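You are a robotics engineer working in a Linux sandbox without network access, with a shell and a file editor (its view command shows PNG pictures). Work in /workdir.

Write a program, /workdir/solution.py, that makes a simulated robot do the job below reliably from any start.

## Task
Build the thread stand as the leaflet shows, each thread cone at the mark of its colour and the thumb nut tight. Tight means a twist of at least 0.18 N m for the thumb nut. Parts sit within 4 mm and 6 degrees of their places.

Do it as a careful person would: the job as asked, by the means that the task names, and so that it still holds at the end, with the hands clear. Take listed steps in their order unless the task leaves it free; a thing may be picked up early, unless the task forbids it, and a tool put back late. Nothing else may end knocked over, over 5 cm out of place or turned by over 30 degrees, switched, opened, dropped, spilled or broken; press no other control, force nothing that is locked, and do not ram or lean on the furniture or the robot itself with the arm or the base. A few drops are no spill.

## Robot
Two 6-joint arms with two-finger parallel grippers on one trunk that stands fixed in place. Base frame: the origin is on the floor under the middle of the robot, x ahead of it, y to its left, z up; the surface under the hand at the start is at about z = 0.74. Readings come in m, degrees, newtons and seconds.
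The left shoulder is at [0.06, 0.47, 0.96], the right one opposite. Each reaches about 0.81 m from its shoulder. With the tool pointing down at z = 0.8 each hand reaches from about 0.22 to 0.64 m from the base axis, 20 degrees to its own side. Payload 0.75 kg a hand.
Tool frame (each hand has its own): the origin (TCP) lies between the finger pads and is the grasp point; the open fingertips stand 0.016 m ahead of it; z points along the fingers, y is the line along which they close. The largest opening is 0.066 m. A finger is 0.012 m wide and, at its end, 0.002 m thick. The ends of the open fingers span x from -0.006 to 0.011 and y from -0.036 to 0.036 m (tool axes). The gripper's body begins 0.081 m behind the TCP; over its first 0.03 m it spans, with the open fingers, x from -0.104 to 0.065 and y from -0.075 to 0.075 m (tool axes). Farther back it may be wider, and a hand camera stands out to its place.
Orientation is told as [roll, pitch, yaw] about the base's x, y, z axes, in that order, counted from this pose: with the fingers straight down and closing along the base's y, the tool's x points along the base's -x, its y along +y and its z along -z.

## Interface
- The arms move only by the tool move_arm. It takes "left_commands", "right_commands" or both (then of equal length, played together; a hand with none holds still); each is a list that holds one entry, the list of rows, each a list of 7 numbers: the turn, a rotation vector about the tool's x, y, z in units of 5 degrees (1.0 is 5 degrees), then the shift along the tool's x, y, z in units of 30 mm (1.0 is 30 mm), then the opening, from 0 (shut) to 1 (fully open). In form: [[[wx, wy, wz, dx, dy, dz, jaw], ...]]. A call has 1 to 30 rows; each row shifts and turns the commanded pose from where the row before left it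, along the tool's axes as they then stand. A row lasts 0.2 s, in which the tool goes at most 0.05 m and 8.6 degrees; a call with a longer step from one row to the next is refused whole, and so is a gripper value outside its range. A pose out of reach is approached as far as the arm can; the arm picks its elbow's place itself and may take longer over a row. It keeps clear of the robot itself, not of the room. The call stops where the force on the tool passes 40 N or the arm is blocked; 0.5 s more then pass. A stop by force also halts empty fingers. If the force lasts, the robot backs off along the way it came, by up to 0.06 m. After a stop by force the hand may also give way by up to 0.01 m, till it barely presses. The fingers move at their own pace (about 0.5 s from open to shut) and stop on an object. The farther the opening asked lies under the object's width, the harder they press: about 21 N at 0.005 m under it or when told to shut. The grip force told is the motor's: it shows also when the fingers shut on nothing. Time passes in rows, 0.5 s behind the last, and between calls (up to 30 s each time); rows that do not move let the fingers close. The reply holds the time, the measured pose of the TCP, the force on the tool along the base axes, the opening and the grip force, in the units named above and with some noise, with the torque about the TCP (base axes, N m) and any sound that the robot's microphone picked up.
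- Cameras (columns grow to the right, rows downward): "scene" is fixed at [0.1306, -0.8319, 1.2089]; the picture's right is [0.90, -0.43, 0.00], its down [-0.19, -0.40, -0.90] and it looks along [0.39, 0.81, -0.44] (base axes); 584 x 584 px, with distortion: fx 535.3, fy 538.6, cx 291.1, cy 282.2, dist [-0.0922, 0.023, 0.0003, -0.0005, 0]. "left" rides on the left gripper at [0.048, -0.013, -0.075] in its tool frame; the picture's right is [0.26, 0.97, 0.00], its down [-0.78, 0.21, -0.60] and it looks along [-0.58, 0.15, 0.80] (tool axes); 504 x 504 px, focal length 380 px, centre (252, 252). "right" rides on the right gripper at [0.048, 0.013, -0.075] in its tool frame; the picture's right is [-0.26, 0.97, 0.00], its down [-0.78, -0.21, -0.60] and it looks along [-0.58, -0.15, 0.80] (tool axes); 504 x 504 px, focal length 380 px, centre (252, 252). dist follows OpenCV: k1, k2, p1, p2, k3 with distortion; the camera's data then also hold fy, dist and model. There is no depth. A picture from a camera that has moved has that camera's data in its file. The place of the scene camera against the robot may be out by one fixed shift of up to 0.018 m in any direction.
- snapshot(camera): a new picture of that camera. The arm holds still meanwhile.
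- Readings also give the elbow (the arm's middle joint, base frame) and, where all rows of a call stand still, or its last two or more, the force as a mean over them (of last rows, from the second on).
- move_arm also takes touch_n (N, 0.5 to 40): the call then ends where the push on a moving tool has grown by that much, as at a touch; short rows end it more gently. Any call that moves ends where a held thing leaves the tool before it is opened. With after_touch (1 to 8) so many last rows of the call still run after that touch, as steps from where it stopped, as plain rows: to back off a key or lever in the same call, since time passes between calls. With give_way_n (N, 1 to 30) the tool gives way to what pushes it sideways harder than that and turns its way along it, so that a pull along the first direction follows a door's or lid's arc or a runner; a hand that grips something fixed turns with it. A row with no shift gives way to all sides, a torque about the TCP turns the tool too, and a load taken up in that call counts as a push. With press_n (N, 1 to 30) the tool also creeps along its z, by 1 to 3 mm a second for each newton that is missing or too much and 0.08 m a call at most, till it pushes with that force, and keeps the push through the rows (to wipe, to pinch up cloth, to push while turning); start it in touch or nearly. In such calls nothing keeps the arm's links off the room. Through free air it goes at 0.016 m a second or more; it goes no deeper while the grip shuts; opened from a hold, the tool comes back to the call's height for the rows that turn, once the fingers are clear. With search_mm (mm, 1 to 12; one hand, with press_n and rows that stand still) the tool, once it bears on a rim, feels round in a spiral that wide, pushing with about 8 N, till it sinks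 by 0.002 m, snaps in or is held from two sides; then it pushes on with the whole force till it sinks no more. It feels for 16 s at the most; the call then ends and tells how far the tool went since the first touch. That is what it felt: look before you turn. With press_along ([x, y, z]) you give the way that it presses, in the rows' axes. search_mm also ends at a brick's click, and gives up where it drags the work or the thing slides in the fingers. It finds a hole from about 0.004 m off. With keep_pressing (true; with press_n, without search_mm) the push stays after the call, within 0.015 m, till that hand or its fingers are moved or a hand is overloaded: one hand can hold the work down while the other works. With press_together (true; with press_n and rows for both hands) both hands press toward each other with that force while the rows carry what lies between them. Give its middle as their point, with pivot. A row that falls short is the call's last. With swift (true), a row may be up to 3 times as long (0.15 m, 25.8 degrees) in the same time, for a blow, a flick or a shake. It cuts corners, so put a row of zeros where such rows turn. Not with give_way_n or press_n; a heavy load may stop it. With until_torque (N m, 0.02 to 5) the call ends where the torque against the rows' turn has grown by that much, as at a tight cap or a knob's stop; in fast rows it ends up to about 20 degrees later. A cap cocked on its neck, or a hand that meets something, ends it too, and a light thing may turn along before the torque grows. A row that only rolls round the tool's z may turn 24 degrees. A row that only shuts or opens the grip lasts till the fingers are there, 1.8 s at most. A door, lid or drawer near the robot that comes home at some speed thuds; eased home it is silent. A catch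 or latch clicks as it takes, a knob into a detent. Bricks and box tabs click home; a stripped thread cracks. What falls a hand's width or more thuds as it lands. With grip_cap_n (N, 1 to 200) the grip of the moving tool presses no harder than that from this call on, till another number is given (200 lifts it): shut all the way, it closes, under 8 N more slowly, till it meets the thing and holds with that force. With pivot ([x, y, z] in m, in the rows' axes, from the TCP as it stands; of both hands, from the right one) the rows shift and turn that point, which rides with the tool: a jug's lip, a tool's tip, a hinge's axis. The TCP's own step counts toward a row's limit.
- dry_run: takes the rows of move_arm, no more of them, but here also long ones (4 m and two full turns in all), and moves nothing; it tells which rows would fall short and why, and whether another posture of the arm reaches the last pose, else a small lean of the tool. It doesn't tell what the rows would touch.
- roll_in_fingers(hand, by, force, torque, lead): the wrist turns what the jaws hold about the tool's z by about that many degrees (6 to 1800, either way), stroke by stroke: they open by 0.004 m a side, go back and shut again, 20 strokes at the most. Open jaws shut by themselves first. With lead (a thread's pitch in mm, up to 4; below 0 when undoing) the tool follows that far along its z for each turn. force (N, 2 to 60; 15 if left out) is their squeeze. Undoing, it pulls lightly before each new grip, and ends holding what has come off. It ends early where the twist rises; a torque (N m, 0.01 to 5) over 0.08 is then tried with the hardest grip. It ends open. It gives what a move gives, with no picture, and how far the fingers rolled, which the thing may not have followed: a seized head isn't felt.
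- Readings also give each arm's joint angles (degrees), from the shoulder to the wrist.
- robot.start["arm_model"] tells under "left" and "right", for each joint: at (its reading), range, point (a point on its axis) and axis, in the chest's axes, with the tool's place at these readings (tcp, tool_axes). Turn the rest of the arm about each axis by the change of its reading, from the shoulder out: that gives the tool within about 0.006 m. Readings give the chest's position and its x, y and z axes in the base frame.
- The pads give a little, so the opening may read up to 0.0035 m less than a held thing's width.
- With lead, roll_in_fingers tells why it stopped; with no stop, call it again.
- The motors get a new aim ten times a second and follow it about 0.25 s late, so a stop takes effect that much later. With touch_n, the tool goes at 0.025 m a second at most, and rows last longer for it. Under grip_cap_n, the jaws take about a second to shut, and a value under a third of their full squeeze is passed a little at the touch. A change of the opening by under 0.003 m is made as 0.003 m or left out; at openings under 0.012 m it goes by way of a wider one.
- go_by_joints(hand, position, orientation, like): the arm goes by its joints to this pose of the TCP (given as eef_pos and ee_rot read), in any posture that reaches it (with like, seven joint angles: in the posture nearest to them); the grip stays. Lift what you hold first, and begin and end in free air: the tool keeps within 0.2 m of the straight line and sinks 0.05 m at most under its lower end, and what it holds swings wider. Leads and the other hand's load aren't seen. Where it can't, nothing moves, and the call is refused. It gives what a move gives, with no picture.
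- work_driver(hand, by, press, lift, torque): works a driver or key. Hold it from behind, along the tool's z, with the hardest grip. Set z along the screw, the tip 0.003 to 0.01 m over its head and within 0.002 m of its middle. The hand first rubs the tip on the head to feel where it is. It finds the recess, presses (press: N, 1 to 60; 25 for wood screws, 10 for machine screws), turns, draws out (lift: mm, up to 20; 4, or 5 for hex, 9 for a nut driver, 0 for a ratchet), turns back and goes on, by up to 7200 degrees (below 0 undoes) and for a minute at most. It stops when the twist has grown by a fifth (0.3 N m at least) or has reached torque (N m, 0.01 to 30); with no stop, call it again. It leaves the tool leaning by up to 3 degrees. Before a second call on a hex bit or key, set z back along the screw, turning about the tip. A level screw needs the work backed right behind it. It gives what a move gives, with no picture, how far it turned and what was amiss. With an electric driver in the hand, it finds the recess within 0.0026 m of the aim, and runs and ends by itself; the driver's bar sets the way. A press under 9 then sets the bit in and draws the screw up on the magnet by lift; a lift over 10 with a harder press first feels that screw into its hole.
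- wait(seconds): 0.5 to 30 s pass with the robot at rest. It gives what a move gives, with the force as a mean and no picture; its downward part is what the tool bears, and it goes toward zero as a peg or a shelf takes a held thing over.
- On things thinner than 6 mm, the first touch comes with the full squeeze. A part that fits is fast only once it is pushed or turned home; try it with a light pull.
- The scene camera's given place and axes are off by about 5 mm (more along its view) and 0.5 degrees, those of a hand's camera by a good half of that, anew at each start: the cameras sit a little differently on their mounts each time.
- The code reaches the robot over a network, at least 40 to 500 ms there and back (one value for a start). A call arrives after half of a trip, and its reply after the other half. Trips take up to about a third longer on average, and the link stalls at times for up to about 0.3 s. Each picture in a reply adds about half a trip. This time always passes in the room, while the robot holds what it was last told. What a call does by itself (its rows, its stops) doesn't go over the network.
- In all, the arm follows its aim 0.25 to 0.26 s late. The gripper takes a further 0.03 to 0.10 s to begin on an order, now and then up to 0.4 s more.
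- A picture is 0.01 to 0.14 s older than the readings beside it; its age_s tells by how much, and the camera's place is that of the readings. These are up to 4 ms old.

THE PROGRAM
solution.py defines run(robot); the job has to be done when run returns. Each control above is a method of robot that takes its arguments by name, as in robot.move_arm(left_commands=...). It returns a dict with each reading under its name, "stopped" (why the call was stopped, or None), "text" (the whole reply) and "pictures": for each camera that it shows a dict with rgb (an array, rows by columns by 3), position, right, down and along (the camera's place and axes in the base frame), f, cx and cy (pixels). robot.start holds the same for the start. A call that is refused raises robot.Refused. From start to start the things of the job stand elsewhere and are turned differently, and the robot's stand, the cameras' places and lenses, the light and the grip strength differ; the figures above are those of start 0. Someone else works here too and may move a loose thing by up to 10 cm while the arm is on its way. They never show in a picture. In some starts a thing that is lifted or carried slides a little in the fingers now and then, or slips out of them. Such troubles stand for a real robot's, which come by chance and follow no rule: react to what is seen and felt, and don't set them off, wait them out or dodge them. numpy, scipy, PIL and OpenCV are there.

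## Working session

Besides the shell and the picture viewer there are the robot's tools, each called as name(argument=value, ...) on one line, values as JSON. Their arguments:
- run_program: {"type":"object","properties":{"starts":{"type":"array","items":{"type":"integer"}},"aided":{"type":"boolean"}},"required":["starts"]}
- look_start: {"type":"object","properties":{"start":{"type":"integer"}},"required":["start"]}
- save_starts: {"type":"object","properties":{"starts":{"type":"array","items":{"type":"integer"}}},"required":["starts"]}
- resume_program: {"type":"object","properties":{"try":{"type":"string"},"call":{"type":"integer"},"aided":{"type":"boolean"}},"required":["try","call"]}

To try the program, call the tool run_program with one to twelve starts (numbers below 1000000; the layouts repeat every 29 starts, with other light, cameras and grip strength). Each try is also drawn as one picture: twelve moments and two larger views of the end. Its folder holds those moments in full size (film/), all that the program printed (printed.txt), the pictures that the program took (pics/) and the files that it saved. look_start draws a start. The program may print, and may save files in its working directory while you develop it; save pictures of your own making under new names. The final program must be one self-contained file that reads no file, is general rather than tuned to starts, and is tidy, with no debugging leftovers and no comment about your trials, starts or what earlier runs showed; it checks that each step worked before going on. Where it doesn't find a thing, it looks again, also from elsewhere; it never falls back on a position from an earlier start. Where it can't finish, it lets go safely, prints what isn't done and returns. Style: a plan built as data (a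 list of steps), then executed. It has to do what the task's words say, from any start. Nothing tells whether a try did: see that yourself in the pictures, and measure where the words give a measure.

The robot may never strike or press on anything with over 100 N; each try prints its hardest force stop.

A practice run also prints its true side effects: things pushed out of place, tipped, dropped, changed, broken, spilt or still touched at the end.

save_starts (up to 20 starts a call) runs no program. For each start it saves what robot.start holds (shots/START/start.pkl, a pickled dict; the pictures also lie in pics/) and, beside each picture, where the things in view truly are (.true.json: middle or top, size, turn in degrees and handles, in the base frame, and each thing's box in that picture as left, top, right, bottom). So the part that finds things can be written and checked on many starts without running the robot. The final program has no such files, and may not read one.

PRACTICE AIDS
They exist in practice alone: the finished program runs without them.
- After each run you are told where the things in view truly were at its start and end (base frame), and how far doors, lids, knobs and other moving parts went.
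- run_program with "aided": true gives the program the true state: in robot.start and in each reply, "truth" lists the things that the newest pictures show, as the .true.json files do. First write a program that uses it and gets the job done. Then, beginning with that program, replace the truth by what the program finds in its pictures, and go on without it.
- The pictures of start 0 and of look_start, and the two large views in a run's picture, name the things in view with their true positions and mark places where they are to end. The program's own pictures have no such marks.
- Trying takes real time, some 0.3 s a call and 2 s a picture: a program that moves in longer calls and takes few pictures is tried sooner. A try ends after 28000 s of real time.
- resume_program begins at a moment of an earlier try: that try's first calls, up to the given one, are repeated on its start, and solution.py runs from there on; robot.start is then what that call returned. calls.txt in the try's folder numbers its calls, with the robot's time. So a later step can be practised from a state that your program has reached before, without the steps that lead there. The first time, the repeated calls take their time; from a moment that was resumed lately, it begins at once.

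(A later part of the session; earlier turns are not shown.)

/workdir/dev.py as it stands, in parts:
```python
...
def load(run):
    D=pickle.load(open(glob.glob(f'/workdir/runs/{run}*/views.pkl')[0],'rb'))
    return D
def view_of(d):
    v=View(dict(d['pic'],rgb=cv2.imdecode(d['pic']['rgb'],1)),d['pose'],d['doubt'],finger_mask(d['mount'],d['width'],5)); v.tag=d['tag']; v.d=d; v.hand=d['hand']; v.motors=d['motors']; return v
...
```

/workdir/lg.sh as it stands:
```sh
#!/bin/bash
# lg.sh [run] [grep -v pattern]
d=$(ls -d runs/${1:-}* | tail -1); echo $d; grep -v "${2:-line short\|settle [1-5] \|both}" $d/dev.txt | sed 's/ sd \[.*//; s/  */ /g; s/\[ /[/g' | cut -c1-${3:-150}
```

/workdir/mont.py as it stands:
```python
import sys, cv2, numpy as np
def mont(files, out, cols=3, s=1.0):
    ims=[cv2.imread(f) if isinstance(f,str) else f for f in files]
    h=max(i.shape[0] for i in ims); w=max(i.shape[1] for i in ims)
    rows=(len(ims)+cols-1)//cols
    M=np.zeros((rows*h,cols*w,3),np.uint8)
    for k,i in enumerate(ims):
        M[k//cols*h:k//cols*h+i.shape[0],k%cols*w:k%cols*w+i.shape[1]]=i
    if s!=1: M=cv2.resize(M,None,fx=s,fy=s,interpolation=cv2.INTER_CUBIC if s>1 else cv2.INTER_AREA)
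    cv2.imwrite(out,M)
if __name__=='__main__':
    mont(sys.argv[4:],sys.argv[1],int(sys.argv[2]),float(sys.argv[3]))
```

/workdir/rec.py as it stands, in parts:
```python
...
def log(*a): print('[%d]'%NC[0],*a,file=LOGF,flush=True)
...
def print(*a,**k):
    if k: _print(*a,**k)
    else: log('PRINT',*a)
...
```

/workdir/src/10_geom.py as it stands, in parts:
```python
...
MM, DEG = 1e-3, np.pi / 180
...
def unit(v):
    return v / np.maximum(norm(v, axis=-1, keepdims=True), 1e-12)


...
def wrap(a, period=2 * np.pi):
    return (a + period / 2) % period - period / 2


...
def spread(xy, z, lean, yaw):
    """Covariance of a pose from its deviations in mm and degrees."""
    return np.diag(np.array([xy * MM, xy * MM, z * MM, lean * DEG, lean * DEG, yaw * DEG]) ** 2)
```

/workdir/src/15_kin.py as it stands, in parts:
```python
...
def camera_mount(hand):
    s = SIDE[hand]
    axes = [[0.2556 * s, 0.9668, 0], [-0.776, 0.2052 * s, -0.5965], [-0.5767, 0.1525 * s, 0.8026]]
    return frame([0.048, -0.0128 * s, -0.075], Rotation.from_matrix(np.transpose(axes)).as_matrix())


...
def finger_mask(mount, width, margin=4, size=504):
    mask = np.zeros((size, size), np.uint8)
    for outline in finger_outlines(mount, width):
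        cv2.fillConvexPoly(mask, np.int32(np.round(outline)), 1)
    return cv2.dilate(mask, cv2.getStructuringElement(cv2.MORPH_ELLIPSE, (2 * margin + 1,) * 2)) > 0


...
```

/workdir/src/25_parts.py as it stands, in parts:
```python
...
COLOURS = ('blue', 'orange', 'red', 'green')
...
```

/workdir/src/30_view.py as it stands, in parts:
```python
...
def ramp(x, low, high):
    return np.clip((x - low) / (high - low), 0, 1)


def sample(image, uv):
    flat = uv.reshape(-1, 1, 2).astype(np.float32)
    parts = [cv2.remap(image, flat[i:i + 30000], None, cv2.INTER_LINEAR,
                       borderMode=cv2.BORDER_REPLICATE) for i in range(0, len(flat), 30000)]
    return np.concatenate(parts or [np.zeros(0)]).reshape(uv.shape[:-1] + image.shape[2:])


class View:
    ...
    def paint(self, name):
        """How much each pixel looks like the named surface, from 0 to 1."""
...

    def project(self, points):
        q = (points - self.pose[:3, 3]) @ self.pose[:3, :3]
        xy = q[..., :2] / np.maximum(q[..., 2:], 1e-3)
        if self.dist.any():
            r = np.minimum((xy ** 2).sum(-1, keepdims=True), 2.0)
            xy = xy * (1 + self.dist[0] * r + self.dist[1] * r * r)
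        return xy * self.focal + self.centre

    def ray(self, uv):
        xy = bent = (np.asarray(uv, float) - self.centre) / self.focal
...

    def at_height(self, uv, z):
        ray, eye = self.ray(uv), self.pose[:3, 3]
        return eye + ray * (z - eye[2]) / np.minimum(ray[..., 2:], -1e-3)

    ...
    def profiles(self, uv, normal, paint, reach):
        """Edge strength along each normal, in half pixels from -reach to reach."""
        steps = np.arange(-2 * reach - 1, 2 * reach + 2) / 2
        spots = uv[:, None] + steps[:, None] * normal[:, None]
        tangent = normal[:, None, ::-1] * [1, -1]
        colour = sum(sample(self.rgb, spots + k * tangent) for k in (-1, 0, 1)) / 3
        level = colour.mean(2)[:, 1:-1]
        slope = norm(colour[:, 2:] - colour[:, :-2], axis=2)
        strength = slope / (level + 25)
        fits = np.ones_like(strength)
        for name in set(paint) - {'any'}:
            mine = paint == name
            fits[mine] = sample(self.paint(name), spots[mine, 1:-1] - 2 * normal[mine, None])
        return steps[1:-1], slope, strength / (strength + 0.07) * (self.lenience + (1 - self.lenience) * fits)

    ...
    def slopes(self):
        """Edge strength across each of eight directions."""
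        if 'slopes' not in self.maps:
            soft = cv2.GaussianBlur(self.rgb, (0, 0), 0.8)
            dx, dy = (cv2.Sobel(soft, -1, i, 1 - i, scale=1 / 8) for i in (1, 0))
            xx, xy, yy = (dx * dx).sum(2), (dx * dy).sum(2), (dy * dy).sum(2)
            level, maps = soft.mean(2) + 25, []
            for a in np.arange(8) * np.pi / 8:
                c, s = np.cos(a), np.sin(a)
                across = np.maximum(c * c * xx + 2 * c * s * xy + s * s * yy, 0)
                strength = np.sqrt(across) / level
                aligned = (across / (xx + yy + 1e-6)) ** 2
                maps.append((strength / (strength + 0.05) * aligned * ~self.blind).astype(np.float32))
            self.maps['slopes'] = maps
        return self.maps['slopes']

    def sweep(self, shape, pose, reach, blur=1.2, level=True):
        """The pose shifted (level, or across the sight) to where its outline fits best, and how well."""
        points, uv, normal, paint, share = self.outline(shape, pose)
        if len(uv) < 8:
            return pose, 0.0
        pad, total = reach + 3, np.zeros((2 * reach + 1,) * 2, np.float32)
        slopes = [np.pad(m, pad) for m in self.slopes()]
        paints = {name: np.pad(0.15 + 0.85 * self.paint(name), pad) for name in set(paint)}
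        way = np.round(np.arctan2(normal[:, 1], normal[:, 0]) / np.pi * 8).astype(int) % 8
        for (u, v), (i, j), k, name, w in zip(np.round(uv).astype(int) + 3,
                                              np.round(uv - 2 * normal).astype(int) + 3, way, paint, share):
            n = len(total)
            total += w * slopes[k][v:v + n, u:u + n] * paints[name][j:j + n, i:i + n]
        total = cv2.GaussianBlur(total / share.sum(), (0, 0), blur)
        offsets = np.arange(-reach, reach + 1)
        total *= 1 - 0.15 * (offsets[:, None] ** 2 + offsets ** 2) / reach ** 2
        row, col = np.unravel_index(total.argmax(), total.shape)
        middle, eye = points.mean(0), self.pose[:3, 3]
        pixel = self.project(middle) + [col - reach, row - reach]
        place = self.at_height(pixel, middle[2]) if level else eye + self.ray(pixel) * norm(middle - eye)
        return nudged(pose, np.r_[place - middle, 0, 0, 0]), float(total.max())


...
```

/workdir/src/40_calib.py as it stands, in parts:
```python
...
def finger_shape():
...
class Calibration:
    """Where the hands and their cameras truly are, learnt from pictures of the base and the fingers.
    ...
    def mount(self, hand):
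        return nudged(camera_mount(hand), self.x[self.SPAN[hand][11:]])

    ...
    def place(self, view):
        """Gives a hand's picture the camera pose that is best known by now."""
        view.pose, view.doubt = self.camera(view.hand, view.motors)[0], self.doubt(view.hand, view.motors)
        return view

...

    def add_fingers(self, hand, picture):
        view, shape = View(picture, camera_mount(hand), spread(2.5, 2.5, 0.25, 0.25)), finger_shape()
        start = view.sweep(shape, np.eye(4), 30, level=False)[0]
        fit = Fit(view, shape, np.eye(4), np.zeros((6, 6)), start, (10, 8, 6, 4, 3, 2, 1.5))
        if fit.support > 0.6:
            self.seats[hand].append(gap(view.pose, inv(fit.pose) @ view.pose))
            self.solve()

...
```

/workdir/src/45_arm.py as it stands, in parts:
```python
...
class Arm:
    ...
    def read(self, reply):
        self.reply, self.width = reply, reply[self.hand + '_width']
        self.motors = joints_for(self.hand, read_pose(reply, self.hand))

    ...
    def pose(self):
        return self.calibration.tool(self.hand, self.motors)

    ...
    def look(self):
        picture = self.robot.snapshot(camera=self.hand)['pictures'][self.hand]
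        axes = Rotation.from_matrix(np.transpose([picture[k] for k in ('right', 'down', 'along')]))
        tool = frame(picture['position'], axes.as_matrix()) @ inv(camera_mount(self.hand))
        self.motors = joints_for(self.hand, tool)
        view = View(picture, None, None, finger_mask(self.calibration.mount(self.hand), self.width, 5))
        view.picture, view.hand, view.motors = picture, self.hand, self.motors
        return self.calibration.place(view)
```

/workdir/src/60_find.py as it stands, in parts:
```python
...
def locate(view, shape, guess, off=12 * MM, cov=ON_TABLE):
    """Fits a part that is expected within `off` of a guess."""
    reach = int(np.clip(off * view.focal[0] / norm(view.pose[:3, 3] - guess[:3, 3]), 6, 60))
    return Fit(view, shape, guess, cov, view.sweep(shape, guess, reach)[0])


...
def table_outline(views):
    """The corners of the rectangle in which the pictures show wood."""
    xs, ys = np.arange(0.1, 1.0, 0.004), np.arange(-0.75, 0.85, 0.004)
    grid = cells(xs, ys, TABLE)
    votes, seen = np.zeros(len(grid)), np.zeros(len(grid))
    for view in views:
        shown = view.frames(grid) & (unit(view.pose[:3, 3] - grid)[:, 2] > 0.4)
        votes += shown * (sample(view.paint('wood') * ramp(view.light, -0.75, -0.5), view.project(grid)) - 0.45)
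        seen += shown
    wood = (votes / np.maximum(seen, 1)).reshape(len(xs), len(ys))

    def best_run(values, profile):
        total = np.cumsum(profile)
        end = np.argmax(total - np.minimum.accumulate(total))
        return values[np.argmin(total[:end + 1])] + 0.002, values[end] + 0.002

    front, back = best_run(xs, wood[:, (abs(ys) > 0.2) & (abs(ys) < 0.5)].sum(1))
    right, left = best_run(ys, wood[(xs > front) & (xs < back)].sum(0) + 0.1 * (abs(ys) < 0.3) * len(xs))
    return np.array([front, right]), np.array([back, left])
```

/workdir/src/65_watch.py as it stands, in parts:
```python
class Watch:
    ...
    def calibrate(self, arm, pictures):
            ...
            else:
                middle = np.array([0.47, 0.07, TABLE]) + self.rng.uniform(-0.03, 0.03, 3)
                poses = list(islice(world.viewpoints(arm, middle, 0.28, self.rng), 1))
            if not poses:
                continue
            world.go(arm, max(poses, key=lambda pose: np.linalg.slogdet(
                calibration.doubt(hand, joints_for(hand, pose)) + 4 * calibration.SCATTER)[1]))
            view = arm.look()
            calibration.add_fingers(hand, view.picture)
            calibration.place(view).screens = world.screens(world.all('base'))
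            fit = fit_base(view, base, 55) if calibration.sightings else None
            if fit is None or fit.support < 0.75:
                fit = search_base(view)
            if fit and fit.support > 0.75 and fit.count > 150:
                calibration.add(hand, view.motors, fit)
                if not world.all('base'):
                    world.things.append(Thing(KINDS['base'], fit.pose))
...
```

```bash
cd /workdir && ./lg.sh 026_start2 "line short\|settle [1-7] \|both\|^.* fit .*True\|held .*True\|roll" 130 | head -230
```

```text
runs/026_start2
[0] STEP 0 find the parts
[60] PRINT find the parts: not found: holder
[116] PRINT find the parts: not found: holder
[177] PRINT find the parts: not found: holder
[230] state s1 t=819 real=1486
[230] STEP 1 slide the base within reach
[230] pick plate right tilt 0 side 0 [364.9 -175.1 740. ] q [44. 34.4 101.8 0. 43.8 -0.7]
[237] width 54.0 in hand [1.9 0. 17.4]
[237] put down at [362. -482. 740.]
[245] pick guide arm right tilt 0 side 90 [294.8 -14.7 740.1] q [62.8 46.2 75. 0.1 58.9 -25.1]
[257] width 22.8 in hand [1.7 -0. 28.7]
[257] put down at [602. -482. 740.]
[265] state cleared t=916 real=1552
[342] state s2 t=1104 real=1682
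[342] STEP 2 pin 1
[342] pick pin right tilt 10 side 0 [499.9 -177.8 745.6] q [32.1 37.1 78.6 4.9 55.7 -25.8]
[349] width 6.8 in hand [16.7 0.3 89.6]
[357] inserted at 0.5
[362] alone pin v114 True sup 0.96 n 50 [-0. -0.4 0.1 -0.1 -0.1 -0. ]
[362] state s3 t=1139 real=1707
[362] STEP 3 pin 2
[362] pick pin right tilt 0 side 0 [498.1 -212.2 745.3] q [30.6 39.2 74.2 -0.1 66.8 -24.6]
[371] width 6.8 in hand [1.4 -0.2 90.4]
[379] inserted at 2.0
[384] alone pin v117 True sup 0.81 n 31 [-0.1 -0.1 -0.3 -0. -0.1 0. ]
[384] state s4 t=1174 real=1734
[384] STEP 4 pin 3
[384] pick pin right tilt 0 side 0 [495.5 -247. 745.3] q [27.2 35.7 80.6 0. 64. -28.3]
[391] width 6.8 in hand [2.9 0.1 91.2]
[396] inserted at 0.3
[401] alone pin v120 True sup 0.92 n 36 [-0.1 -0.1 0.5 0. -0. -0. ]
[401] state s5 t=1205 real=1760
[401] STEP 5 pin 4
[401] pick pin right tilt 0 side 0 [492.9 -282. 744.9] q [23.7 32.5 86.4 -0.1 61.2 -46.9]
[408] width 6.6 in hand [1.9 -0.1 90.7]
[415] inserted at 1.3
[420] alone pin v123 True sup 0.99 n 38 [-0.1 -0. 0.1 0. -0. -0. ]
[420] state s6 t=1239 real=1788
[420] STEP 6 plate 1
[420] pick plate right tilt 10 side 0 [362.9 -480.8 740.5] q [-2.3 17.2 138.5 1.9 14.3 -4.6]
[429] width 54.0 in hand [4.1 -0. 18.5]
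[440] wiggle 77.8 -> 68.2
[443] wiggle 54.8 -> 44.6
[445] wiggle 41.7 -> 33.0
[447] wiggle 29.4 -> 21.1
[449] wiggle 20.2 -> 13.6
[451] wiggle 7.8 -> 2.9
[451] inserted at 2.9
[456] alone plate v126 True sup 0.99 n 145 [-0.1 -0.1 0.3 0.1 0.1 0.1]
[456] state s7 t=1331 real=1877
[456] STEP 7 plate 2
[456] pick plate right tilt 0 side 0 [322. -348.6 739.9] q [24.9 19. 133.9 0. 27.1 -5.1]
[465] width 54.8 in hand [2. -0. 16.4]
[478] inserted at 0.6
[483] alone plate v129 True sup 0.92 n 171 [0.2 -0. -0.5 0.1 -0.2 -0.1]
[483] state s8 t=1381 real=1920
[483] STEP 8 plate 3
[483] pick plate right tilt 10 side 0 [593.2 -225. 739.7] q [21.4 63.4 43.2 10.4 72.6 -86.9]
[495] width 54.4 in hand [3.6 0. 17.3]
[510] inserted at 1.2
[515] alone plate v132 True sup 0.99 n 153 [-0.3 0. 0.3 0. 0.2 -0. ]
[515] state s9 t=1438 real=1971
[515] STEP 9 plate 4
[515] pick plate right tilt 28 side 0 [685.9 -254.6 739.7] q [19.7 60.8 52.5 -3.7 38.9 7.3]
[526] width 53.8 in hand [6.8 -0. 17.6]
[538] wiggle 63.4 -> 56.5
[541] wiggle 39.1 -> 34.1
[544] inserted at 1.6
[549] alone plate v135 True sup 0.95 n 55 [0.1 0.9 0.2 0.1 0. 0.1]
[549] state s10 t=1516 real=2046
[549] STEP 10 holder 4
[549] pick holder left tilt 10 side 0 [276. 250. 740.] q [-45.6 16.4 137.4 0.5 16.2 -1.2]
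[557] width 26.4 in hand [4.6 0. 25.4]
[557] put down at [422. -2. 740.]
[565] pick holder right tilt 10 side 0 [424. -4.4 739.9] q [52.4 55.7 57.5 -1.6 56.9 8.1]
[573] width 27.6 in hand [5.7 0. 24.4]
[583] inserted at 1.9
[588] alone holder v141 True sup 0.79 n 63 [0.3 -0.2 1. 0.3 -0.2 -0.1]
[588] state s11 t=1605 real=2117
[588] STEP 11 holder 3
[588] pick holder left tilt 10 side 0 [344.2 278.8 740. ] q [-34.3 20. 130. 2.1 20.1 -6. ]
[596] width 26.6 in hand [4.8 -0. 24.7]
[610] inserted at 1.2
[615] alone holder v144 True sup 0.80 n 63 [0.4 -0.6 -0. -0.2 -0.2 0. ]
[615] state s12 t=1656 real=2170
[615] STEP 12 holder 2
[615] pick holder left tilt 0 side 0 [246.3 324.3 739.7] q [-37.8 12.2 144.9 -0. 22.9 -22.8]
[623] width 26.8 in hand [3.1 -0.1 25.9]
[632] inserted at 1.1
[637] alone holder v147 True sup 0.78 n 57 [-0. 1.2 0.9 -0.3 -0.2 0.1]
[637] state s13 t=1703 real=2215
[637] STEP 13 holder 1
[637] pick holder left tilt 28 side 0 [207.7 260.4 740.4] q [-40.7 25. 127.1 -22.8 52.2 157.3]
[647] width 26.8 in hand [10.6 -0. 23. ]
[647] put down at [272. 208. 740.]
[656] pick holder left tilt 0 side 0 [273.9 207. 739.8] q [-50.8 23.1 122.7 -0. 34.2 -6.6]
[664] width 27.6 in hand [1.9 0. 24.9]
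[674] inserted at 0.5
[679] alone holder v153 True sup 0.86 n 61 [0.5 -0.4 -1. -0.1 -0.3 -0. ]
[679] state s14 t=1791 real=2295
[679] STEP 14 cone 4
[679] pick green cone left tilt 28 side 0 [567.5 449.9 739.8] q [-2.8 26.2 104.9 3.8 21. -6.3]
[686] width 41.2 in hand [39.7 -0.1 80.5]
[691] wiggle 66.5 -> 43.0
[696] inserted at 1.5
[701] alone green cone v156 True sup 0.95 n 108 [-0.1 0.1 0.2 0. 0. -0. ]
[701] state s15 t=1839 real=2355
[701] STEP 15 cone 3
[701] pick red cone left tilt 10 side 0 [437.8 291.2 740.2] q [-24.8 19.6 111.1 -1.6 39.4 6.8]
[708] width 39.2 in hand [15.7 -0.2 88.9]
[719] wiggle 53.9 -> 45.0
[722] wiggle 30.3 -> 21.8
[725] wiggle 8.1 -> 5.1
[726] wiggle 5.1 -> 0.9
[726] inserted at 0.9
[731] alone red cone v159 True sup 0.97 n 144 [0.7 0.5 0.1 0.3 -0.4 0.1]
[731] state s16 t=1911 real=2458
[731] STEP 16 cone 2
[731] pick orange cone left tilt 20 side 0 [651.7 326.5 740.2] q [-11.6 47.3 62.6 -8. 51.4 22.5]
[740] width 40.8 in hand [31.4 -0.4 84.9]
[749] wiggle 68.0 -> 59.8
[751] wiggle 55.2 -> 47.0
[753] wiggle 42.0 -> 31.9
[755] wiggle 30.4 -> 22.9
[757] wiggle 18.0 -> 10.0
[759] wiggle 5.0 -> 2.9
[759] inserted at 2.9
[764] alone orange cone v162 True sup 0.93 n 110 [0.1 -0. -0.4 0.1 -0. 0. ]
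[764] state s17 t=2002 real=2564
[764] STEP 17 cone 1
[764] pick blue cone left tilt 0 side 0 [404.2 390.7 740. ] q [-13. 15.1 117.9 -0. 47. 2.8]
[771] width 40.4 in hand [2.1 0.2 90.8]
[781] inserted at 0.7
[786] alone blue cone v165 True sup 0.96 n 157 [-0. 0.1 0.3 0. -0. 0.1]
[786] state s18 t=2043 real=2598
[786] STEP 18 lower mast
[786] pick lower mast right tilt 0 side 0 [486.4 -367.4 745.5] q [13.6 24.1 93.8 -0.2 62.3 17.8]
[796] width 20.0 in hand [2.3 0.3 123.8]
[804] wiggle 42.0 -> 36.0
[806] wiggle 27.5 -> 23.0
[808] wiggle 15.4 -> 9.6
[810] wiggle 3.1 -> 0.7
[810] inserted at 0.7
[815] alone lower mast v168 True sup 0.99 n 123 [0.1 0.2 0.3 0.1 -0.1 0.1]
[815] state s19 t=2107 real=2691
[815] STEP 19 upper mast
[815] pick upper mast right tilt 0 side 0 [489.1 -321.6 745.8] q [18.9 27.2 90. 0.1 63. 22.9]
[823] width 11.0 in hand [1.1 0.2 116.3]
[833] inserted at -0.7
[838] alone upper mast v171 True sup 0.86 n 113 [0.1 0.5 -0.5 0.2 -0.1 0. ]
[838] state s20 t=2148 real=2736
[838] STEP 20 guide arm
[838] pick guide arm right tilt 0 side 90 [603.8 -482.6 739.7] q [-1.2 52.3 62.9 -0.1 64.9 -46.3]
[850] width 22.8 in hand [0.2 -0. 29.8]
[863] inserted at 1.3
[868] alone guide arm v174 True sup 0.95 n 229 [0.1 -0.2 1.1 0. -1.1 -0. ]
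[868] state s21 t=2203 real=2784
[868] STEP 21 thumb nut
[868] pick thumb nut right tilt 0 side 0 [426.9 -324.6 740. ] q [21.6 30.1 109.9 -0. 40. 7. ]
[876] width 28.0 in hand [-0. -0. 20.1]
[886] inserted at 8.4
[887] wiggle 8.4 -> 8.1
[890] alone thumb nut v177 True sup 0.72 n 62 [1.9 0.1 -0.5 -0.1 0. 0. ]
[900] alone thumb nut v178 True sup 0.79 n 68 [-0.9 0.8 1.2 -0. -0. 0. ]
[908] alone thumb nut v179 True sup 0.72 n 62 [0. -0.6 -0.2 -0. 0. -0. ]
[916] alone thumb nut v180 True sup 0.72 n 62 [1.7 0.3 -0.5 -0. 0. 0. ]
[926] alone thumb nut v181 True sup 0.77 n 67 [-1.7 0. 0.2 0. -0.1 -0. ]
[935] alone thumb nut v182 True sup 0.77 n 68 [0.6 0. 0.2 -0. -0. 0. ]
[942] alone thumb nut v183 True sup 0.78 n 68 [1. -0.3 -0.4 -0. -0. -0. ]
[942] settle 0 calls miss 1.0 [0.4 -0.9 -0.1 0.1 -0.2 -0. ]
[947] alone thumb nut v184 True sup 0.73 n 63 [0.2 -0. -0.3 0. 0. 0. ]
[947] settle 0 calls miss 0.9 [0.5 -0.7 -0.9 0.2 -0.3 -0. ]
[952] alone thumb nut v185 True sup 0.73 n 63 [-0.5 0.3 0.4 0. 0. 0. ]
[952] settle 0 calls miss 0.6 [0.5 -0.1 0.2 0.4 -0.4 -0. ]
[957] alone thumb nut v186 True sup 0.81 n 70 [0.1 -0.3 0. 0. -0. -0. ]
[960] STOPPED move_arm stopped in row 11 (right hand): the torque grew by the amount asked; the commanded pose is now the measured
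[976] alone thumb nut v187 True sup 0.77 n 66 [-1.6 0.1 0.5 -0. -0. -0. ]
[982] STOPPED move_arm stopped in row 3 (right hand): the torque grew by the amount asked; the commanded pose is now the measured 
[986] STOPPED move_arm stopped in row 1 (right hand): the held thing left the tool; the commanded pose is now the measured one
[989] PRINT thumb nut: the right arm was stopped: stopped in row 1 (right hand): the held thing left the tool; the commanded pose 
[989] pick thumb nut right tilt 10 side 0 [335.8 -22.3 967.3] q [56. 29. 62.9 6.2 80.4 -38.7]
[994] settle 0 calls miss 0.9 [-0.4 -0.8 0.7 0.4 -0.3 0.1]
[996] width 28.2 in hand [2.6 -0.1 19.1]
[996] put down at [392. -272. 740.]
[997] STOPPED move_arm stopped in row 26 (right hand): the force on the tool passed its limit at 47 N (the readings are from after
[997] trouble in follow : the right arm was stopped: stopped in row 26 (right hand): the force on the tool passed its limit at 47 
[997] trouble in put_down : the right arm was stopped: stopped in row 26 (right hand): the force on the tool passed its limit at 4
[997] PRINT thumb nut: the right arm was stopped: stopped in row 26 (right hand): the force on the tool passed its limit at 47 N (
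[1000] held v189 False sup 0.31 n 17 [-1. 0. -0.4 0. 1. -0. ]
[1000] fit base v189 False sup 0.27 n 118 [-1.3 0.9 -0.4 -0.1 0.7 -0.4]
[1009] wiggle 23.0 -> 31.5
[1010] wiggle 31.5 -> 39.5
[1012] held v190 False sup 0.35 n 18 [-0.9 0. -0.5 -0. 0.9 0. ]
[1012] fit base v190 False sup 0.24 n 97 [-0.7 -0.4 -0.1 -0. 0.5 0.9]
[1021] wiggle 21.0 -> 26.3
[1022] wiggle 26.3 -> 32.9
[1024] held v191 False sup 0.27 n 14 [-0.4 -0. -0.3 0. 0.4 -0. ]
[1024] fit base v191 False sup 0.34 n 145 [-1.1 0.6 -0.2 0. 0.6 -0.1]
[1033] wiggle 21.4 -> 28.4
[1034] wiggle 28.4 -> 36.0
[1036] held v192 False sup 0.30 n 15 [-0.9 0. -0.4 -0. 0.2 0. ]
[1036] fit base v192 False sup 0.28 n 118 [-1.3 0.3 -0.2 -0. 0.6 0.3]
[1045] wiggle 26.9 -> 36.5
[1046] wiggle 36.5 -> 46.8
[1048] held v193 False sup 0.29 n 15 [-0.6 -0. -0.3 0. 0.5 -0. ]
[1048] fit base v193 False sup 0.21 n 84 [-1. -0.1 -0.3 -0. 0.6 0.5]
[1057] wiggle 22.4 -> 31.2
[1058] wiggle 31.2 -> 39.3
[1060] held v194 False sup 0.33 n 17 [-1.1 0. -0.9 -0. 0.5 0. ]
[1060] fit base v194 False sup 0.23 n 96 [-0.9 0.2 -0.4 -0. 0.5 0.4]
[1069] wiggle 27.7 -> 39.4
[1070] wiggle 39.4 -> 50.5
[1072] held v195 False sup 0.34 n 18 [-0.8 0. -0.4 -0. 0.4 0. ]
[1072] fit base v195 False sup 0.24 n 97 [-1. 0.4 -0.4 -0. 0.6 0.4]
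[1081] wiggle 21.8 -> 28.3
[1082] wiggle 28.3 -> 31.6
[1084] held v196 False sup 0.34 n 18 [-0.8 -0. -0.5 -0. 0.4 0. ]
[1084] fit base v196 False sup 0.24 n 100 [-0.9 0.2 0. -0. 0.5 0.3]
[1093] wiggle 23.5 -> 31.5
[1094] wiggle 31.5 -> 40.9
[1096] held v197 False sup 0.30 n 16 [-1. 0. -0.9 -0. 0.8 0. ]
[1096] fit base v197 False sup 0.26 n 107 [-1.5 0.7 -0.4 -0.1 0.7 -0.4]
[1105] wiggle 22.1 -> 27.8
[1106] wiggle 27.8 -> 34.0
[1108] held v198 False sup 0.28 n 15 [-0.9 0. -0.5 0. 1.2 -0. ]
[1108] fit base v198 False sup 0.30 n 128 [-0.5 0.3 -0.3 -0. 0.5 0.1]
[1117] wiggle 24.5 -> 33.0
[1118] wiggle 33.0 -> 44.0
[1119] trouble in insert : the thumb nut does not go in
```

```bash
cd /workdir && for s in 1 3 4 6 7; do echo "== $s"; ls -la runs/026_start$s | head; tail -3 runs/026_start$s/printed.txt 2>/dev/null| cut -c1-300; tail -3 runs/026_start$s/dev.txt 2>/dev/null; tail -2 runs/026_start$s/calls.txt 2>/dev/null; done; dmesg 2>/dev/null | tail -5; cat /sys/fs/cgroup/memory.max /sys/fs/cgroup/memory.events /sys/fs/cgroup/memory.peak 2>/dev/null; df -h /workdir | tail -1; du -sh runs
```

```text
== 1
total 120
drwxr-xr-x  4 agent agent  4096 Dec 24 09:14 .
drwxr-xr-x 41 agent agent  4096 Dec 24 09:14 ..
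drwxr-xr-x  2 agent agent  4096 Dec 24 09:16 .link
-rw-r--r--  1 agent agent    26 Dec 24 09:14 dev.txt
drwxr-xr-x  2 agent agent  4096 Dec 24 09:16 pics
-rw-r--r--  1 agent agent     0 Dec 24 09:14 printed.txt
-rw-r--r--  1 agent agent 98669 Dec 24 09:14 solution.py
[0] STEP 0 find the parts
== 3
total 120
drwxr-xr-x  4 agent agent  4096 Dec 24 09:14 .
drwxr-xr-x 41 agent agent  4096 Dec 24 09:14 ..
drwxr-xr-x  2 agent agent  4096 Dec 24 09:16 .link
-rw-r--r--  1 agent agent    26 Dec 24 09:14 dev.txt
drwxr-xr-x  2 agent agent  4096 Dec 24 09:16 pics
-rw-r--r--  1 agent agent     0 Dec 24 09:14 printed.txt
-rw-r--r--  1 agent agent 98669 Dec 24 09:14 solution.py
[0] STEP 0 find the parts
== 4
total 120
drwxr-xr-x  4 agent agent  4096 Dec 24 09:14 .
drwxr-xr-x 41 agent agent  4096 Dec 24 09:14 ..
drwxr-xr-x  2 agent agent  4096 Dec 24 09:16 .link
-rw-r--r--  1 agent agent    26 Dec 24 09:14 dev.txt
drwxr-xr-x  2 agent agent  4096 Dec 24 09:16 pics
-rw-r--r--  1 agent agent     0 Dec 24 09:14 printed.txt
-rw-r--r--  1 agent agent 98669 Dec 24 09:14 solution.py
[0] STEP 0 find the parts
== 6
total 120
drwxr-xr-x  4 agent agent  4096 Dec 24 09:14 .
drwxr-xr-x 41 agent agent  4096 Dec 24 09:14 ..
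drwxr-xr-x  2 agent agent  4096 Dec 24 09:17 .link
-rw-r--r--  1 agent agent    26 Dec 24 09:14 dev.txt
drwxr-xr-x  2 agent agent  4096 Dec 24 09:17 pics
-rw-r--r--  1 agent agent     0 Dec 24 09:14 printed.txt
-rw-r--r--  1 agent agent 98669 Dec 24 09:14 solution.py
[0] STEP 0 find the parts
== 7
total 120
drwxr-xr-x  4 agent agent  4096 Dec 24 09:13 .
drwxr-xr-x 41 agent agent  4096 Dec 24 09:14 ..
drwxr-xr-x  2 agent agent  4096 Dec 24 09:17 .link
-rw-r--r--  1 agent agent    26 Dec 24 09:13 dev.txt
drwxr-xr-x  2 agent agent  4096 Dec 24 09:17 pics
-rw-r--r--  1 agent agent     0 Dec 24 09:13 printed.txt
-rw-r--r--  1 agent agent 98669 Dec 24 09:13 solution.py
[0] STEP 0 find the parts
/dev/vda        252G  2.4G   79G   3% /
867M	runs
```

View /workdir/runs/026_start2/film.png

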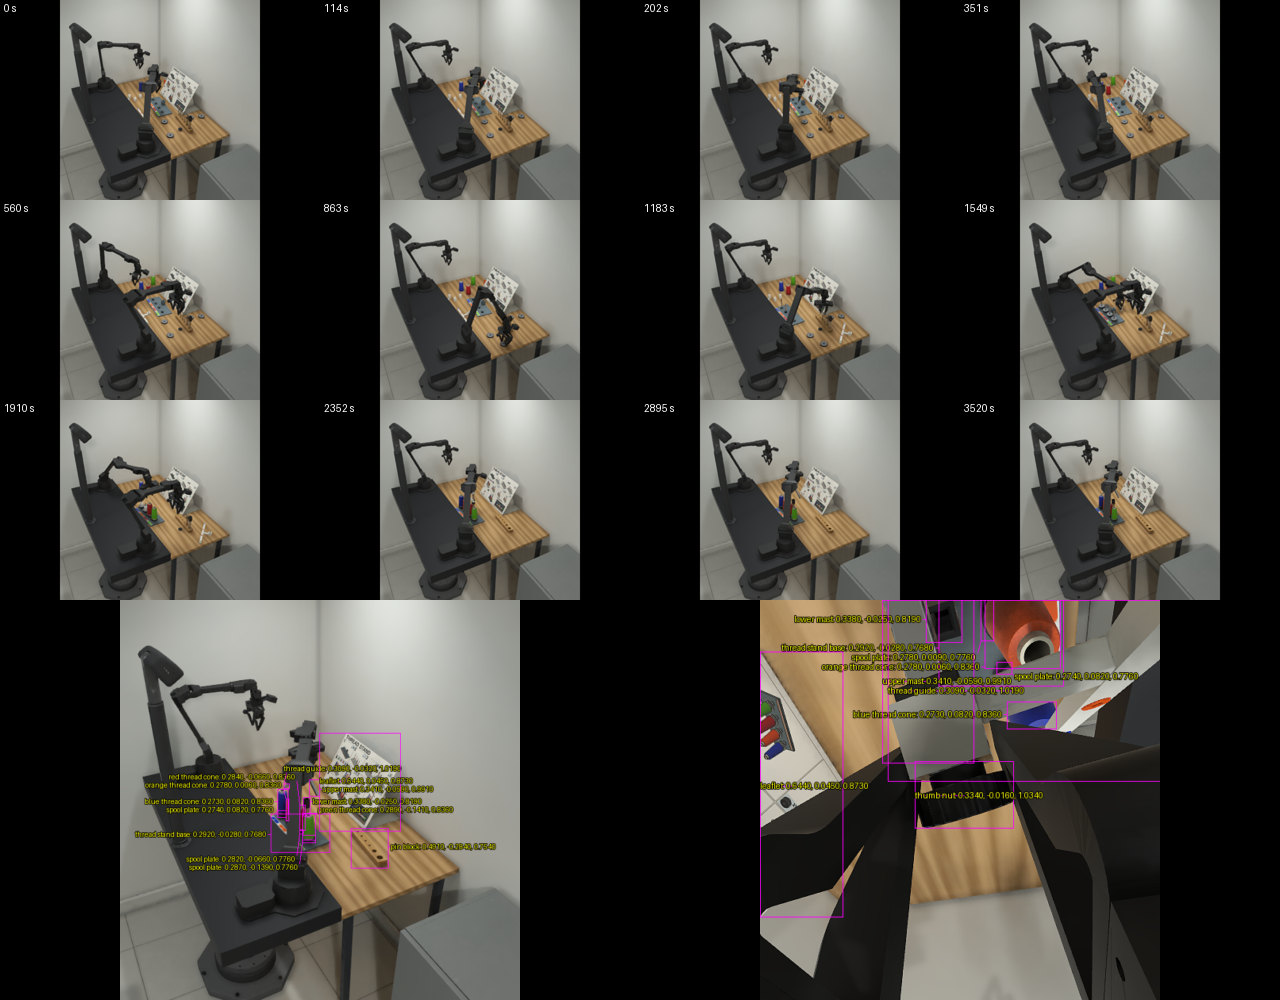

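```bash
cd /workdir && awk '/STEP 21/{f=1} f' runs/026_start2/dev.txt | sed 's/ sd \[.*//; s/  */ /g' | cut -c1-140 | sed -n 14,100p | grep -v "settle"; ls runs/026_start2/pics | head -4; ls runs/026_start2/pics | wc -l; du -sh runs/026_start2/*
```

```text
[887] wiggle 8.4 -> 8.1
[890] alone thumb nut v177 True sup 0.72 n 62 [ 1.9 0.1 -0.5 -0.1 0. 0. ]
[897] roll 230 0.1
[900] alone thumb nut v178 True sup 0.79 n 68 [-0.9 0.8 1.2 -0. -0. 0. ]
[905] roll 230 0.14
[908] alone thumb nut v179 True sup 0.72 n 62 [ 0. -0.6 -0.2 -0. 0. -0. ]
[913] roll 230 0.13
[916] alone thumb nut v180 True sup 0.72 n 62 [ 1.7 0.3 -0.5 -0. 0. 0. ]
[923] roll 230 0.14
[926] alone thumb nut v181 True sup 0.77 n 67 [-1.7 0. 0.2 0. -0.1 -0. ]
[932] roll 230 0.11
[935] alone thumb nut v182 True sup 0.77 n 68 [ 0.6 0. 0.2 -0. -0. 0. ]
[939] roll 230 0.1
[942] alone thumb nut v183 True sup 0.78 n 68 [ 1. -0.3 -0.4 -0. -0. -0. ]
[944] roll 230 0.12
[947] alone thumb nut v184 True sup 0.73 n 63 [ 0.2 -0. -0.3 0. 0. 0. ]
[949] roll 230 0.15
[952] alone thumb nut v185 True sup 0.73 n 63 [-0.5 0.3 0.4 0. 0. 0. ]
[954] roll 230 0.11
[957] alone thumb nut v186 True sup 0.81 n 70 [ 0.1 -0.3 0. 0. -0. -0. ]
[960] STOPPED move_arm stopped in row 11 (right hand): the torque grew by the amount asked; the commanded pose is now the measured one
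[960] roll 230 None
[962] roll 7 0.52
[963] roll 7 0.53
[964] roll 7 0.5
[965] roll 7 0.45
[966] roll 7 0.17
[967] roll 7 0.35
[968] roll 7 0.5
[969] roll 7 0.26
[970] roll 7 0.41
[971] roll 7 0.04
[972] roll 7 0.18
[976] alone thumb nut v187 True sup 0.77 n 66 [-1.6 0.1 0.5 -0. -0. -0. ]
[982] STOPPED move_arm stopped in row 3 (right hand): the torque grew by the amount asked; the commanded pose is now the measured one
[982] roll 230 None
[984] roll 7 0.23
[985] roll 7 0.37
[986] STOPPED move_arm stopped in row 1 (right hand): the held thing left the tool; the commanded pose is now the measured one
[986] trouble in roll : the right arm was stopped: stopped in row 1 (right hand): the held thing left the tool; the commanded pose is now th
[988] line short [ 0.9 0.5 -4.9 -0.6 0.3 -0. ] F [ -9.4 -14.3 -4.9]
[989] PRINT thumb nut: the right arm was stopped: stopped in row 1 (right hand): the held thing left the tool; the commanded pose is now the
[989] pick thumb nut right tilt 10 side 0 [335.8 -22.3 967.3] q [ 56. 29. 62.9 6.2 80.4 -38.7]
[991] fit base v188 True sup 0.75 n 375 [ 1.3 -0.2 1.5 0.1 -0.1 -0.4]
[994] line short [-0.4 -0.8 3.7 0.4 -0.3 0.1] F [ 8.9 12.7 2.3]
[996] line short [ 1.2 1. -0.8 -0.2 -0. 0.1] F [ -7.7 -11.2 -6.1]
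[996] width 28.2 in hand [ 2.6 -0.1 19.1]
[996] put down at [ 392. -272. 740.]
[997] STOPPED move_arm stopped in row 26 (right hand): the force on the tool passed its limit at 47 N (the readings are from after the stop)
[997] trouble in follow : the right arm was stopped: stopped in row 26 (right hand): the force on the tool passed its limit at 47 N (the rea
[997] trouble in put_down : the right arm was stopped: stopped in row 26 (right hand): the force on the tool passed its limit at 47 N (the r
[997] PRINT thumb nut: the right arm was stopped: stopped in row 26 (right hand): the force on the tool passed its limit at 47 N (the readin
[1000] held v189 False sup 0.31 n 17 [-1. 0. -0.4 0. 1. -0. ]
[1000] fit base v189 False sup 0.27 n 118 [-1.3 0.9 -0.4 -0.1 0.7 -0.4]
[1008] line short [ 2.1 1.8 -16. 0.6 -0.5 -0.3] F [ 8.7 12.5 2.6]
[1009] wiggle 23.0 -> 31.5
[1010] wiggle 31.5 -> 39.5
[1011] line short [ 0.7 2.1 -15.7 0.4 -0.5 -0.2] F [10.8 13.1 3.1]
[1012] held v190 False sup 0.35 n 18 [-0.9 0. -0.5 -0. 0.9 0. ]
[1012] fit base v190 False sup 0.24 n 97 [-0.7 -0.4 -0.1 -0. 0.5 0.9]
[1020] line short [ 1.9 1.9 -14. 0.6 -0.5 -0.1] F [ 8.4 13.6 2.5]
[1021] wiggle 21.0 -> 26.3
[1022] wiggle 26.3 -> 32.9
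[1023] line short [ 0.9 3. -10.5 1.3 -0.4 -0.2] F [ 4.5 4.6 -2.5]
[1024] held v191 False sup 0.27 n 14 [-0.4 -0. -0.3 0. 0.4 -0. ]
[1024] fit base v191 False sup 0.34 n 145 [-1.1 0.6 -0.2 0. 0.6 -0.1]
[1032] line short [ 1.2 1.7 -14.4 0.7 -0.5 -0.3] F [ 8.7 12.7 2.4]
[1033] wiggle 21.4 -> 28.4
[1034] wiggle 28.4 -> 36.0
[1035] line short [ -0.3 2.4 -13. 0.7 -0.4 -0.3] F [10.9 14. 2.2]
[1036] held v192 False sup 0.30 n 15 [-0.9 0. -0.4 -0. 0.2 0. ]
000_left.json
000_left.png
000_right.json
000_right.png
464
32K	runs/026_start2/calls.txt
64K	runs/026_start2/dev.txt
1.8M	runs/026_start2/film
884K	runs/026_start2/film.png
82M	runs/026_start2/pics
0	runs/026_start2/printed.txt
100K	runs/026_start2/solution.py
52K	runs/026_start2/state_cleared.pkl
60K	runs/026_start2/state_failed.pkl
52K	runs/026_start2/state_s1.pkl
60K	runs/026_start2/state_s10.pkl
60K	runs/026_start2/state_s11.pkl
60K	runs/026_start2/state_s12.pkl
60K	runs/026_start2/state_s13.pkl
60K	runs/026_start2/state_s14.pkl
60K	runs/026_start2/state_s15.pkl
60K	runs/026_start2/state_s16.pkl
60K	runs/026_start2/state_s17.pkl
60K	runs/026_start2/state_s18.pkl
60K	runs/026_start2/state_s19.pkl
60K	runs/026_start2/state_s2.pkl
60K	runs/026_start2/state_s20.pkl
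60K	runs/026_start2/state_s21.pkl
60K	runs/026_start2/state_s3.pkl
60K	runs/026_start2/state_s4.pkl
60K	runs/026_start2/state_s5.pkl
60K	runs/026_start2/state_s6.pkl
60K	runs/026_start2/state_s7.pkl
60K	runs/026_start2/state_s8.pkl
60K	runs/026_start2/state_s9.pkl
80M	runs/026_start2/views.pkl
```

```bash
cd /workdir && cat > t23.py <<'E'
from dev import *
import resource
print('base MB',resource.getrusage(resource.RUSAGE_SELF).ru_maxrss/1e3)
D=load('026_start2'); cal=Calibration(); cal.__dict__.update(D['cal'])
print(len(D['views']),[ (i,d['call']) for i,d in enumerate(D['views'][:100:8])])
vs=[view_of(d) for d in D['views'][:24]]
for v in vs:
    v.slopes(); [v.paint(n) for n in ('any','black','grey','white','wood')+COLOURS]
print('MB',resource.getrusage(resource.RUSAGE_SELF).ru_maxrss/1e3)
E
python t23.py
```

```text
base MB 83.18
229 [(0, 4), (1, 26), (2, 45), (3, 64), (4, 84), (5, 103), (6, 123), (7, 143), (8, 160), (9, 181), (10, 201), (11, 219), (12, 245)]
MB 898.144
```

```bash
cd /workdir && python - <<'E'
import re
s=open('src/30_view.py').read()
old=s[s.index('def sample(image, uv):'):s.index('    def project(self, points):')]
new='''def packed(image, dtype=np.uint8):
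    """An image of values from 0 to 1, as whole numbers."""
    return np.round(image * np.iinfo(dtype).max).astype(dtype)


def sample(image, uv):
    """Values of a packed image at pixel positions."""
    flat = uv.reshape(-1, 1, 2).astype(np.float32)
    parts = [cv2.remap(image, flat[i:i + 30000], None, cv2.INTER_LINEAR,
                       borderMode=cv2.BORDER_REPLICATE) for i in range(0, len(flat), 30000)]
    values = np.concatenate(parts or [np.zeros(0)]).astype(np.float32) / np.iinfo(image.dtype).max
    return values.reshape(uv.shape[:-1] + image.shape[2:])


class View:
    """One picture of a hand's camera, the camera's pose and what is known to block the sight."""

    def __init__(self, picture, hand, motors, blind):
        self.hand, self.motors, self.blind = hand, motors, blind
        self.pose = self.doubt = None
        self.focal, self.centre = picture['f'], np.array([picture['cx'], picture['cy']]) - 0.5
        self.image = packed(cv2.GaussianBlur(picture['rgb'] / np.float32(255), (0, 0), 0.6), np.uint16)
        self.size, self.screens, self.maps = len(self.image), [], {}
        self.lenience = 0.15                      # the worth of an edge that has the wrong colour
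        light, warm, green = self.tones()
        wood = (abs(warm - 0.65) < 0.25) & (abs(green - 0.04) < 0.1) & ~blind
        self.exposure = np.median(light[wood]) if wood.sum() > 2000 else np.log(125)

    @property
    def rgb(self):
        return self.image / np.float32(257)

    def tones(self):
        """Brightness, red against blue, and green against both, on a log scale."""
        rgb = self.rgb + 4
        r, g, b = cv2.split(cv2.log(rgb))
        return cv2.log(sum(cv2.split(rgb)) / 3), r - b, g - (r + b) / 2

    def paint(self, name):
        """A packed map of how much each pixel looks like the named surface."""
        if name not in self.maps:
            light, warm, green = self.tones()
            light, plain = light - self.exposure, ramp(abs(green), 0.22, 0.14)

            def tinted(hue, span, depth):
                r, g, b = cv2.split(self.rgb)
                off = wrap(np.arctan2(3 ** 0.5 * (g - b), 2 * r - g - b) / DEG - hue, 360)
                most = np.maximum(np.maximum(r, g), b)
                full = (most - np.minimum(np.minimum(r, g), b)) / (most + 8)
                return ramp(abs(off), 1.2 * span, 0.8 * span) * ramp(full, depth - 0.08, depth + 0.08)

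            self.maps[name] = packed({
                'black': lambda: ramp(light, -0.6, -0.95) * ramp(abs(warm), 0.8, 0.55),
                'grey': lambda: ramp(warm, 0.33, 0.18) * ramp(warm, -0.7, -0.5) * plain,
                'white': lambda: ramp(abs(warm - 0.15), 0.38, 0.24) * ramp(light, -0.6, -0.25) * plain,
                'wood': lambda: ramp(abs(warm - 0.7), 0.42, 0.3) * plain,
                'table': lambda: ramp(abs(warm - 0.7), 0.42, 0.3) * ramp(light, -0.75, -0.5) * plain,
                'blue': lambda: tinted(-125, 16, 0.38),
                'green': lambda: tinted(93, 30, 0.42),
                'red': lambda: tinted(-2, 12, 0.38),
                'orange': lambda: tinted(16, 7, 0.64),
            }[name]())
        return self.maps[name]

'''
s=s.replace(old,new)
old=s[s.index('    def project(self, points):'):s.index('    def at_height(')]
new='''    def project(self, points):
        q = (points - self.pose[:3, 3]) @ self.pose[:3, :3]
        return q[..., :2] / np.maximum(q[..., 2:], 1e-3) * self.focal + self.centre

    def ray(self, uv):
        xy = (np.asarray(uv, float) - self.centre) / self.focal
        return unit(np.concatenate([xy, np.ones_like(xy[..., :1])], -1) @ self.pose[:3, :3].T)

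'''
s=s.replace(old,new)
s=s.replace("colour = sum(sample(self.rgb, spots + k * tangent) for k in (-1, 0, 1)) / 3","colour = sum(sample(self.image, spots + k * tangent) for k in (-1, 0, 1)) * (255 / 3)")
s=s.replace("maps.append((strength / (strength + 0.05) * aligned * ~self.blind).astype(np.float32))","maps.append(packed(strength / (strength + 0.05) * aligned * ~self.blind))")
s=s.replace("c, s = np.cos(a), np.sin(a)\n                across","c, s = float(np.cos(a)), float(np.sin(a))\n                across")
s=s.replace("""        paints = {name: np.pad(0.15 + 0.85 * self.paint(name), pad) for name in set(paint)}
""","""        paints = {name: np.pad(self.paint(name) * np.float32(0.85 / 255) + 0.15, pad) for name in set(paint) - {'any'}}
""")
s=s.replace("""            total += w * slopes[k][v:v + n, u:u + n] * paints[name][j:j + n, i:i + n]
""","""            edge = slopes[k][v:v + n, u:u + n] * np.float32(w / 255)
            total += edge * paints[name][j:j + n, i:i + n] if name in paints else edge
""")
open('src/30_view.py','w').write(s)

s=open('src/40_calib.py').read()
old=s[s.index('    def add_fingers('):s.index("        start = view.sweep(shape, np.eye(4), 30")]
new='''    def add_fingers(self, view):
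        hand, view, shape = view.hand, copy(view), finger_shape()
        view.pose, view.doubt = camera_mount(hand), spread(2.5, 2.5, 0.25, 0.25)
        view.blind, view.maps = np.zeros_like(view.blind), {}
'''
s=s.replace(old,new); open('src/40_calib.py','w').write(s)

s=open('src/45_arm.py').read()
old=s[s.index("        view = View(picture, None, None"):]
new='''        blind = finger_mask(self.calibration.mount(self.hand), self.width, 5)
        return self.calibration.place(View(picture, self.hand, self.motors, blind))
'''
s=s.replace(old,new); open('src/45_arm.py','w').write(s)

s=open('src/65_watch.py').read()
s=s.replace("calibration.add_fingers(hand, view.picture)","calibration.add_fingers(view)"); open('src/65_watch.py','w').write(s)
s=open('src/60_find.py').read()
s=s.replace("sample(view.paint('wood') * ramp(view.light, -0.75, -0.5), view.project(grid))","sample(view.paint('table'), view.project(grid))").replace("view.focal[0]","view.focal")
open('src/60_find.py','w').write(s)
E
grep -n "\.light\|\.warm\|\.dist\|\.picture\|\.paint(" src/*.py; ls runs/026_start2/pics | sed -n 5,12p; cat runs/026_start2/pics/$(ls runs/026_start2/pics | sed -n 7p); sed -n 1,8p runs/026_start2/calls.txt; python -c "import numpy;print(numpy.__version__)"
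```

```text
src/30_view.py:123:            fits[mine] = sample(self.paint(name), spots[mine, 1:-1] - 2 * normal[mine, None])
src/30_view.py:159:        paints = {name: np.pad(self.paint(name) * np.float32(0.85 / 255) + 0.15, pad) for name in set(paint) - {'any'}}
src/60_find.py:37:        total[framed] += weight * sample(view.paint(kind.paint), view.project(grid[framed]))
src/60_find.py:88:        votes += shown * (sample(view.paint('table'), view.project(grid)) - 0.45)
src/65_watch.py:148:            votes[i] += [sample(view.paint(colour), uv).sum() for colour in COLOURS]
000_scene.json
000_scene.png
005_left.json
005_left.png
008_left.json
008_left.png
012_left.json
012_left.png
{"position": [0.3742, 0.0788, 1.0377], "right": [0.2424, 0.9701, 0.0108], "down": [0.8091, -0.2083, 0.5495], "along": [0.5354, -0.1245, -0.8354], "f": 379.6, "cx": 252.0, "cy": 252.0, "age_s": 0.034}1 1.1 s go_by_joints
2 3.1 s go_by_joints
3 9.3 s move_arm
4 9.3 s snapshot
5 24.8 s move_arm
6 24.8 s snapshot
7 48.0 s move_arm
8 52.7 s move_arm
2.3.5
```

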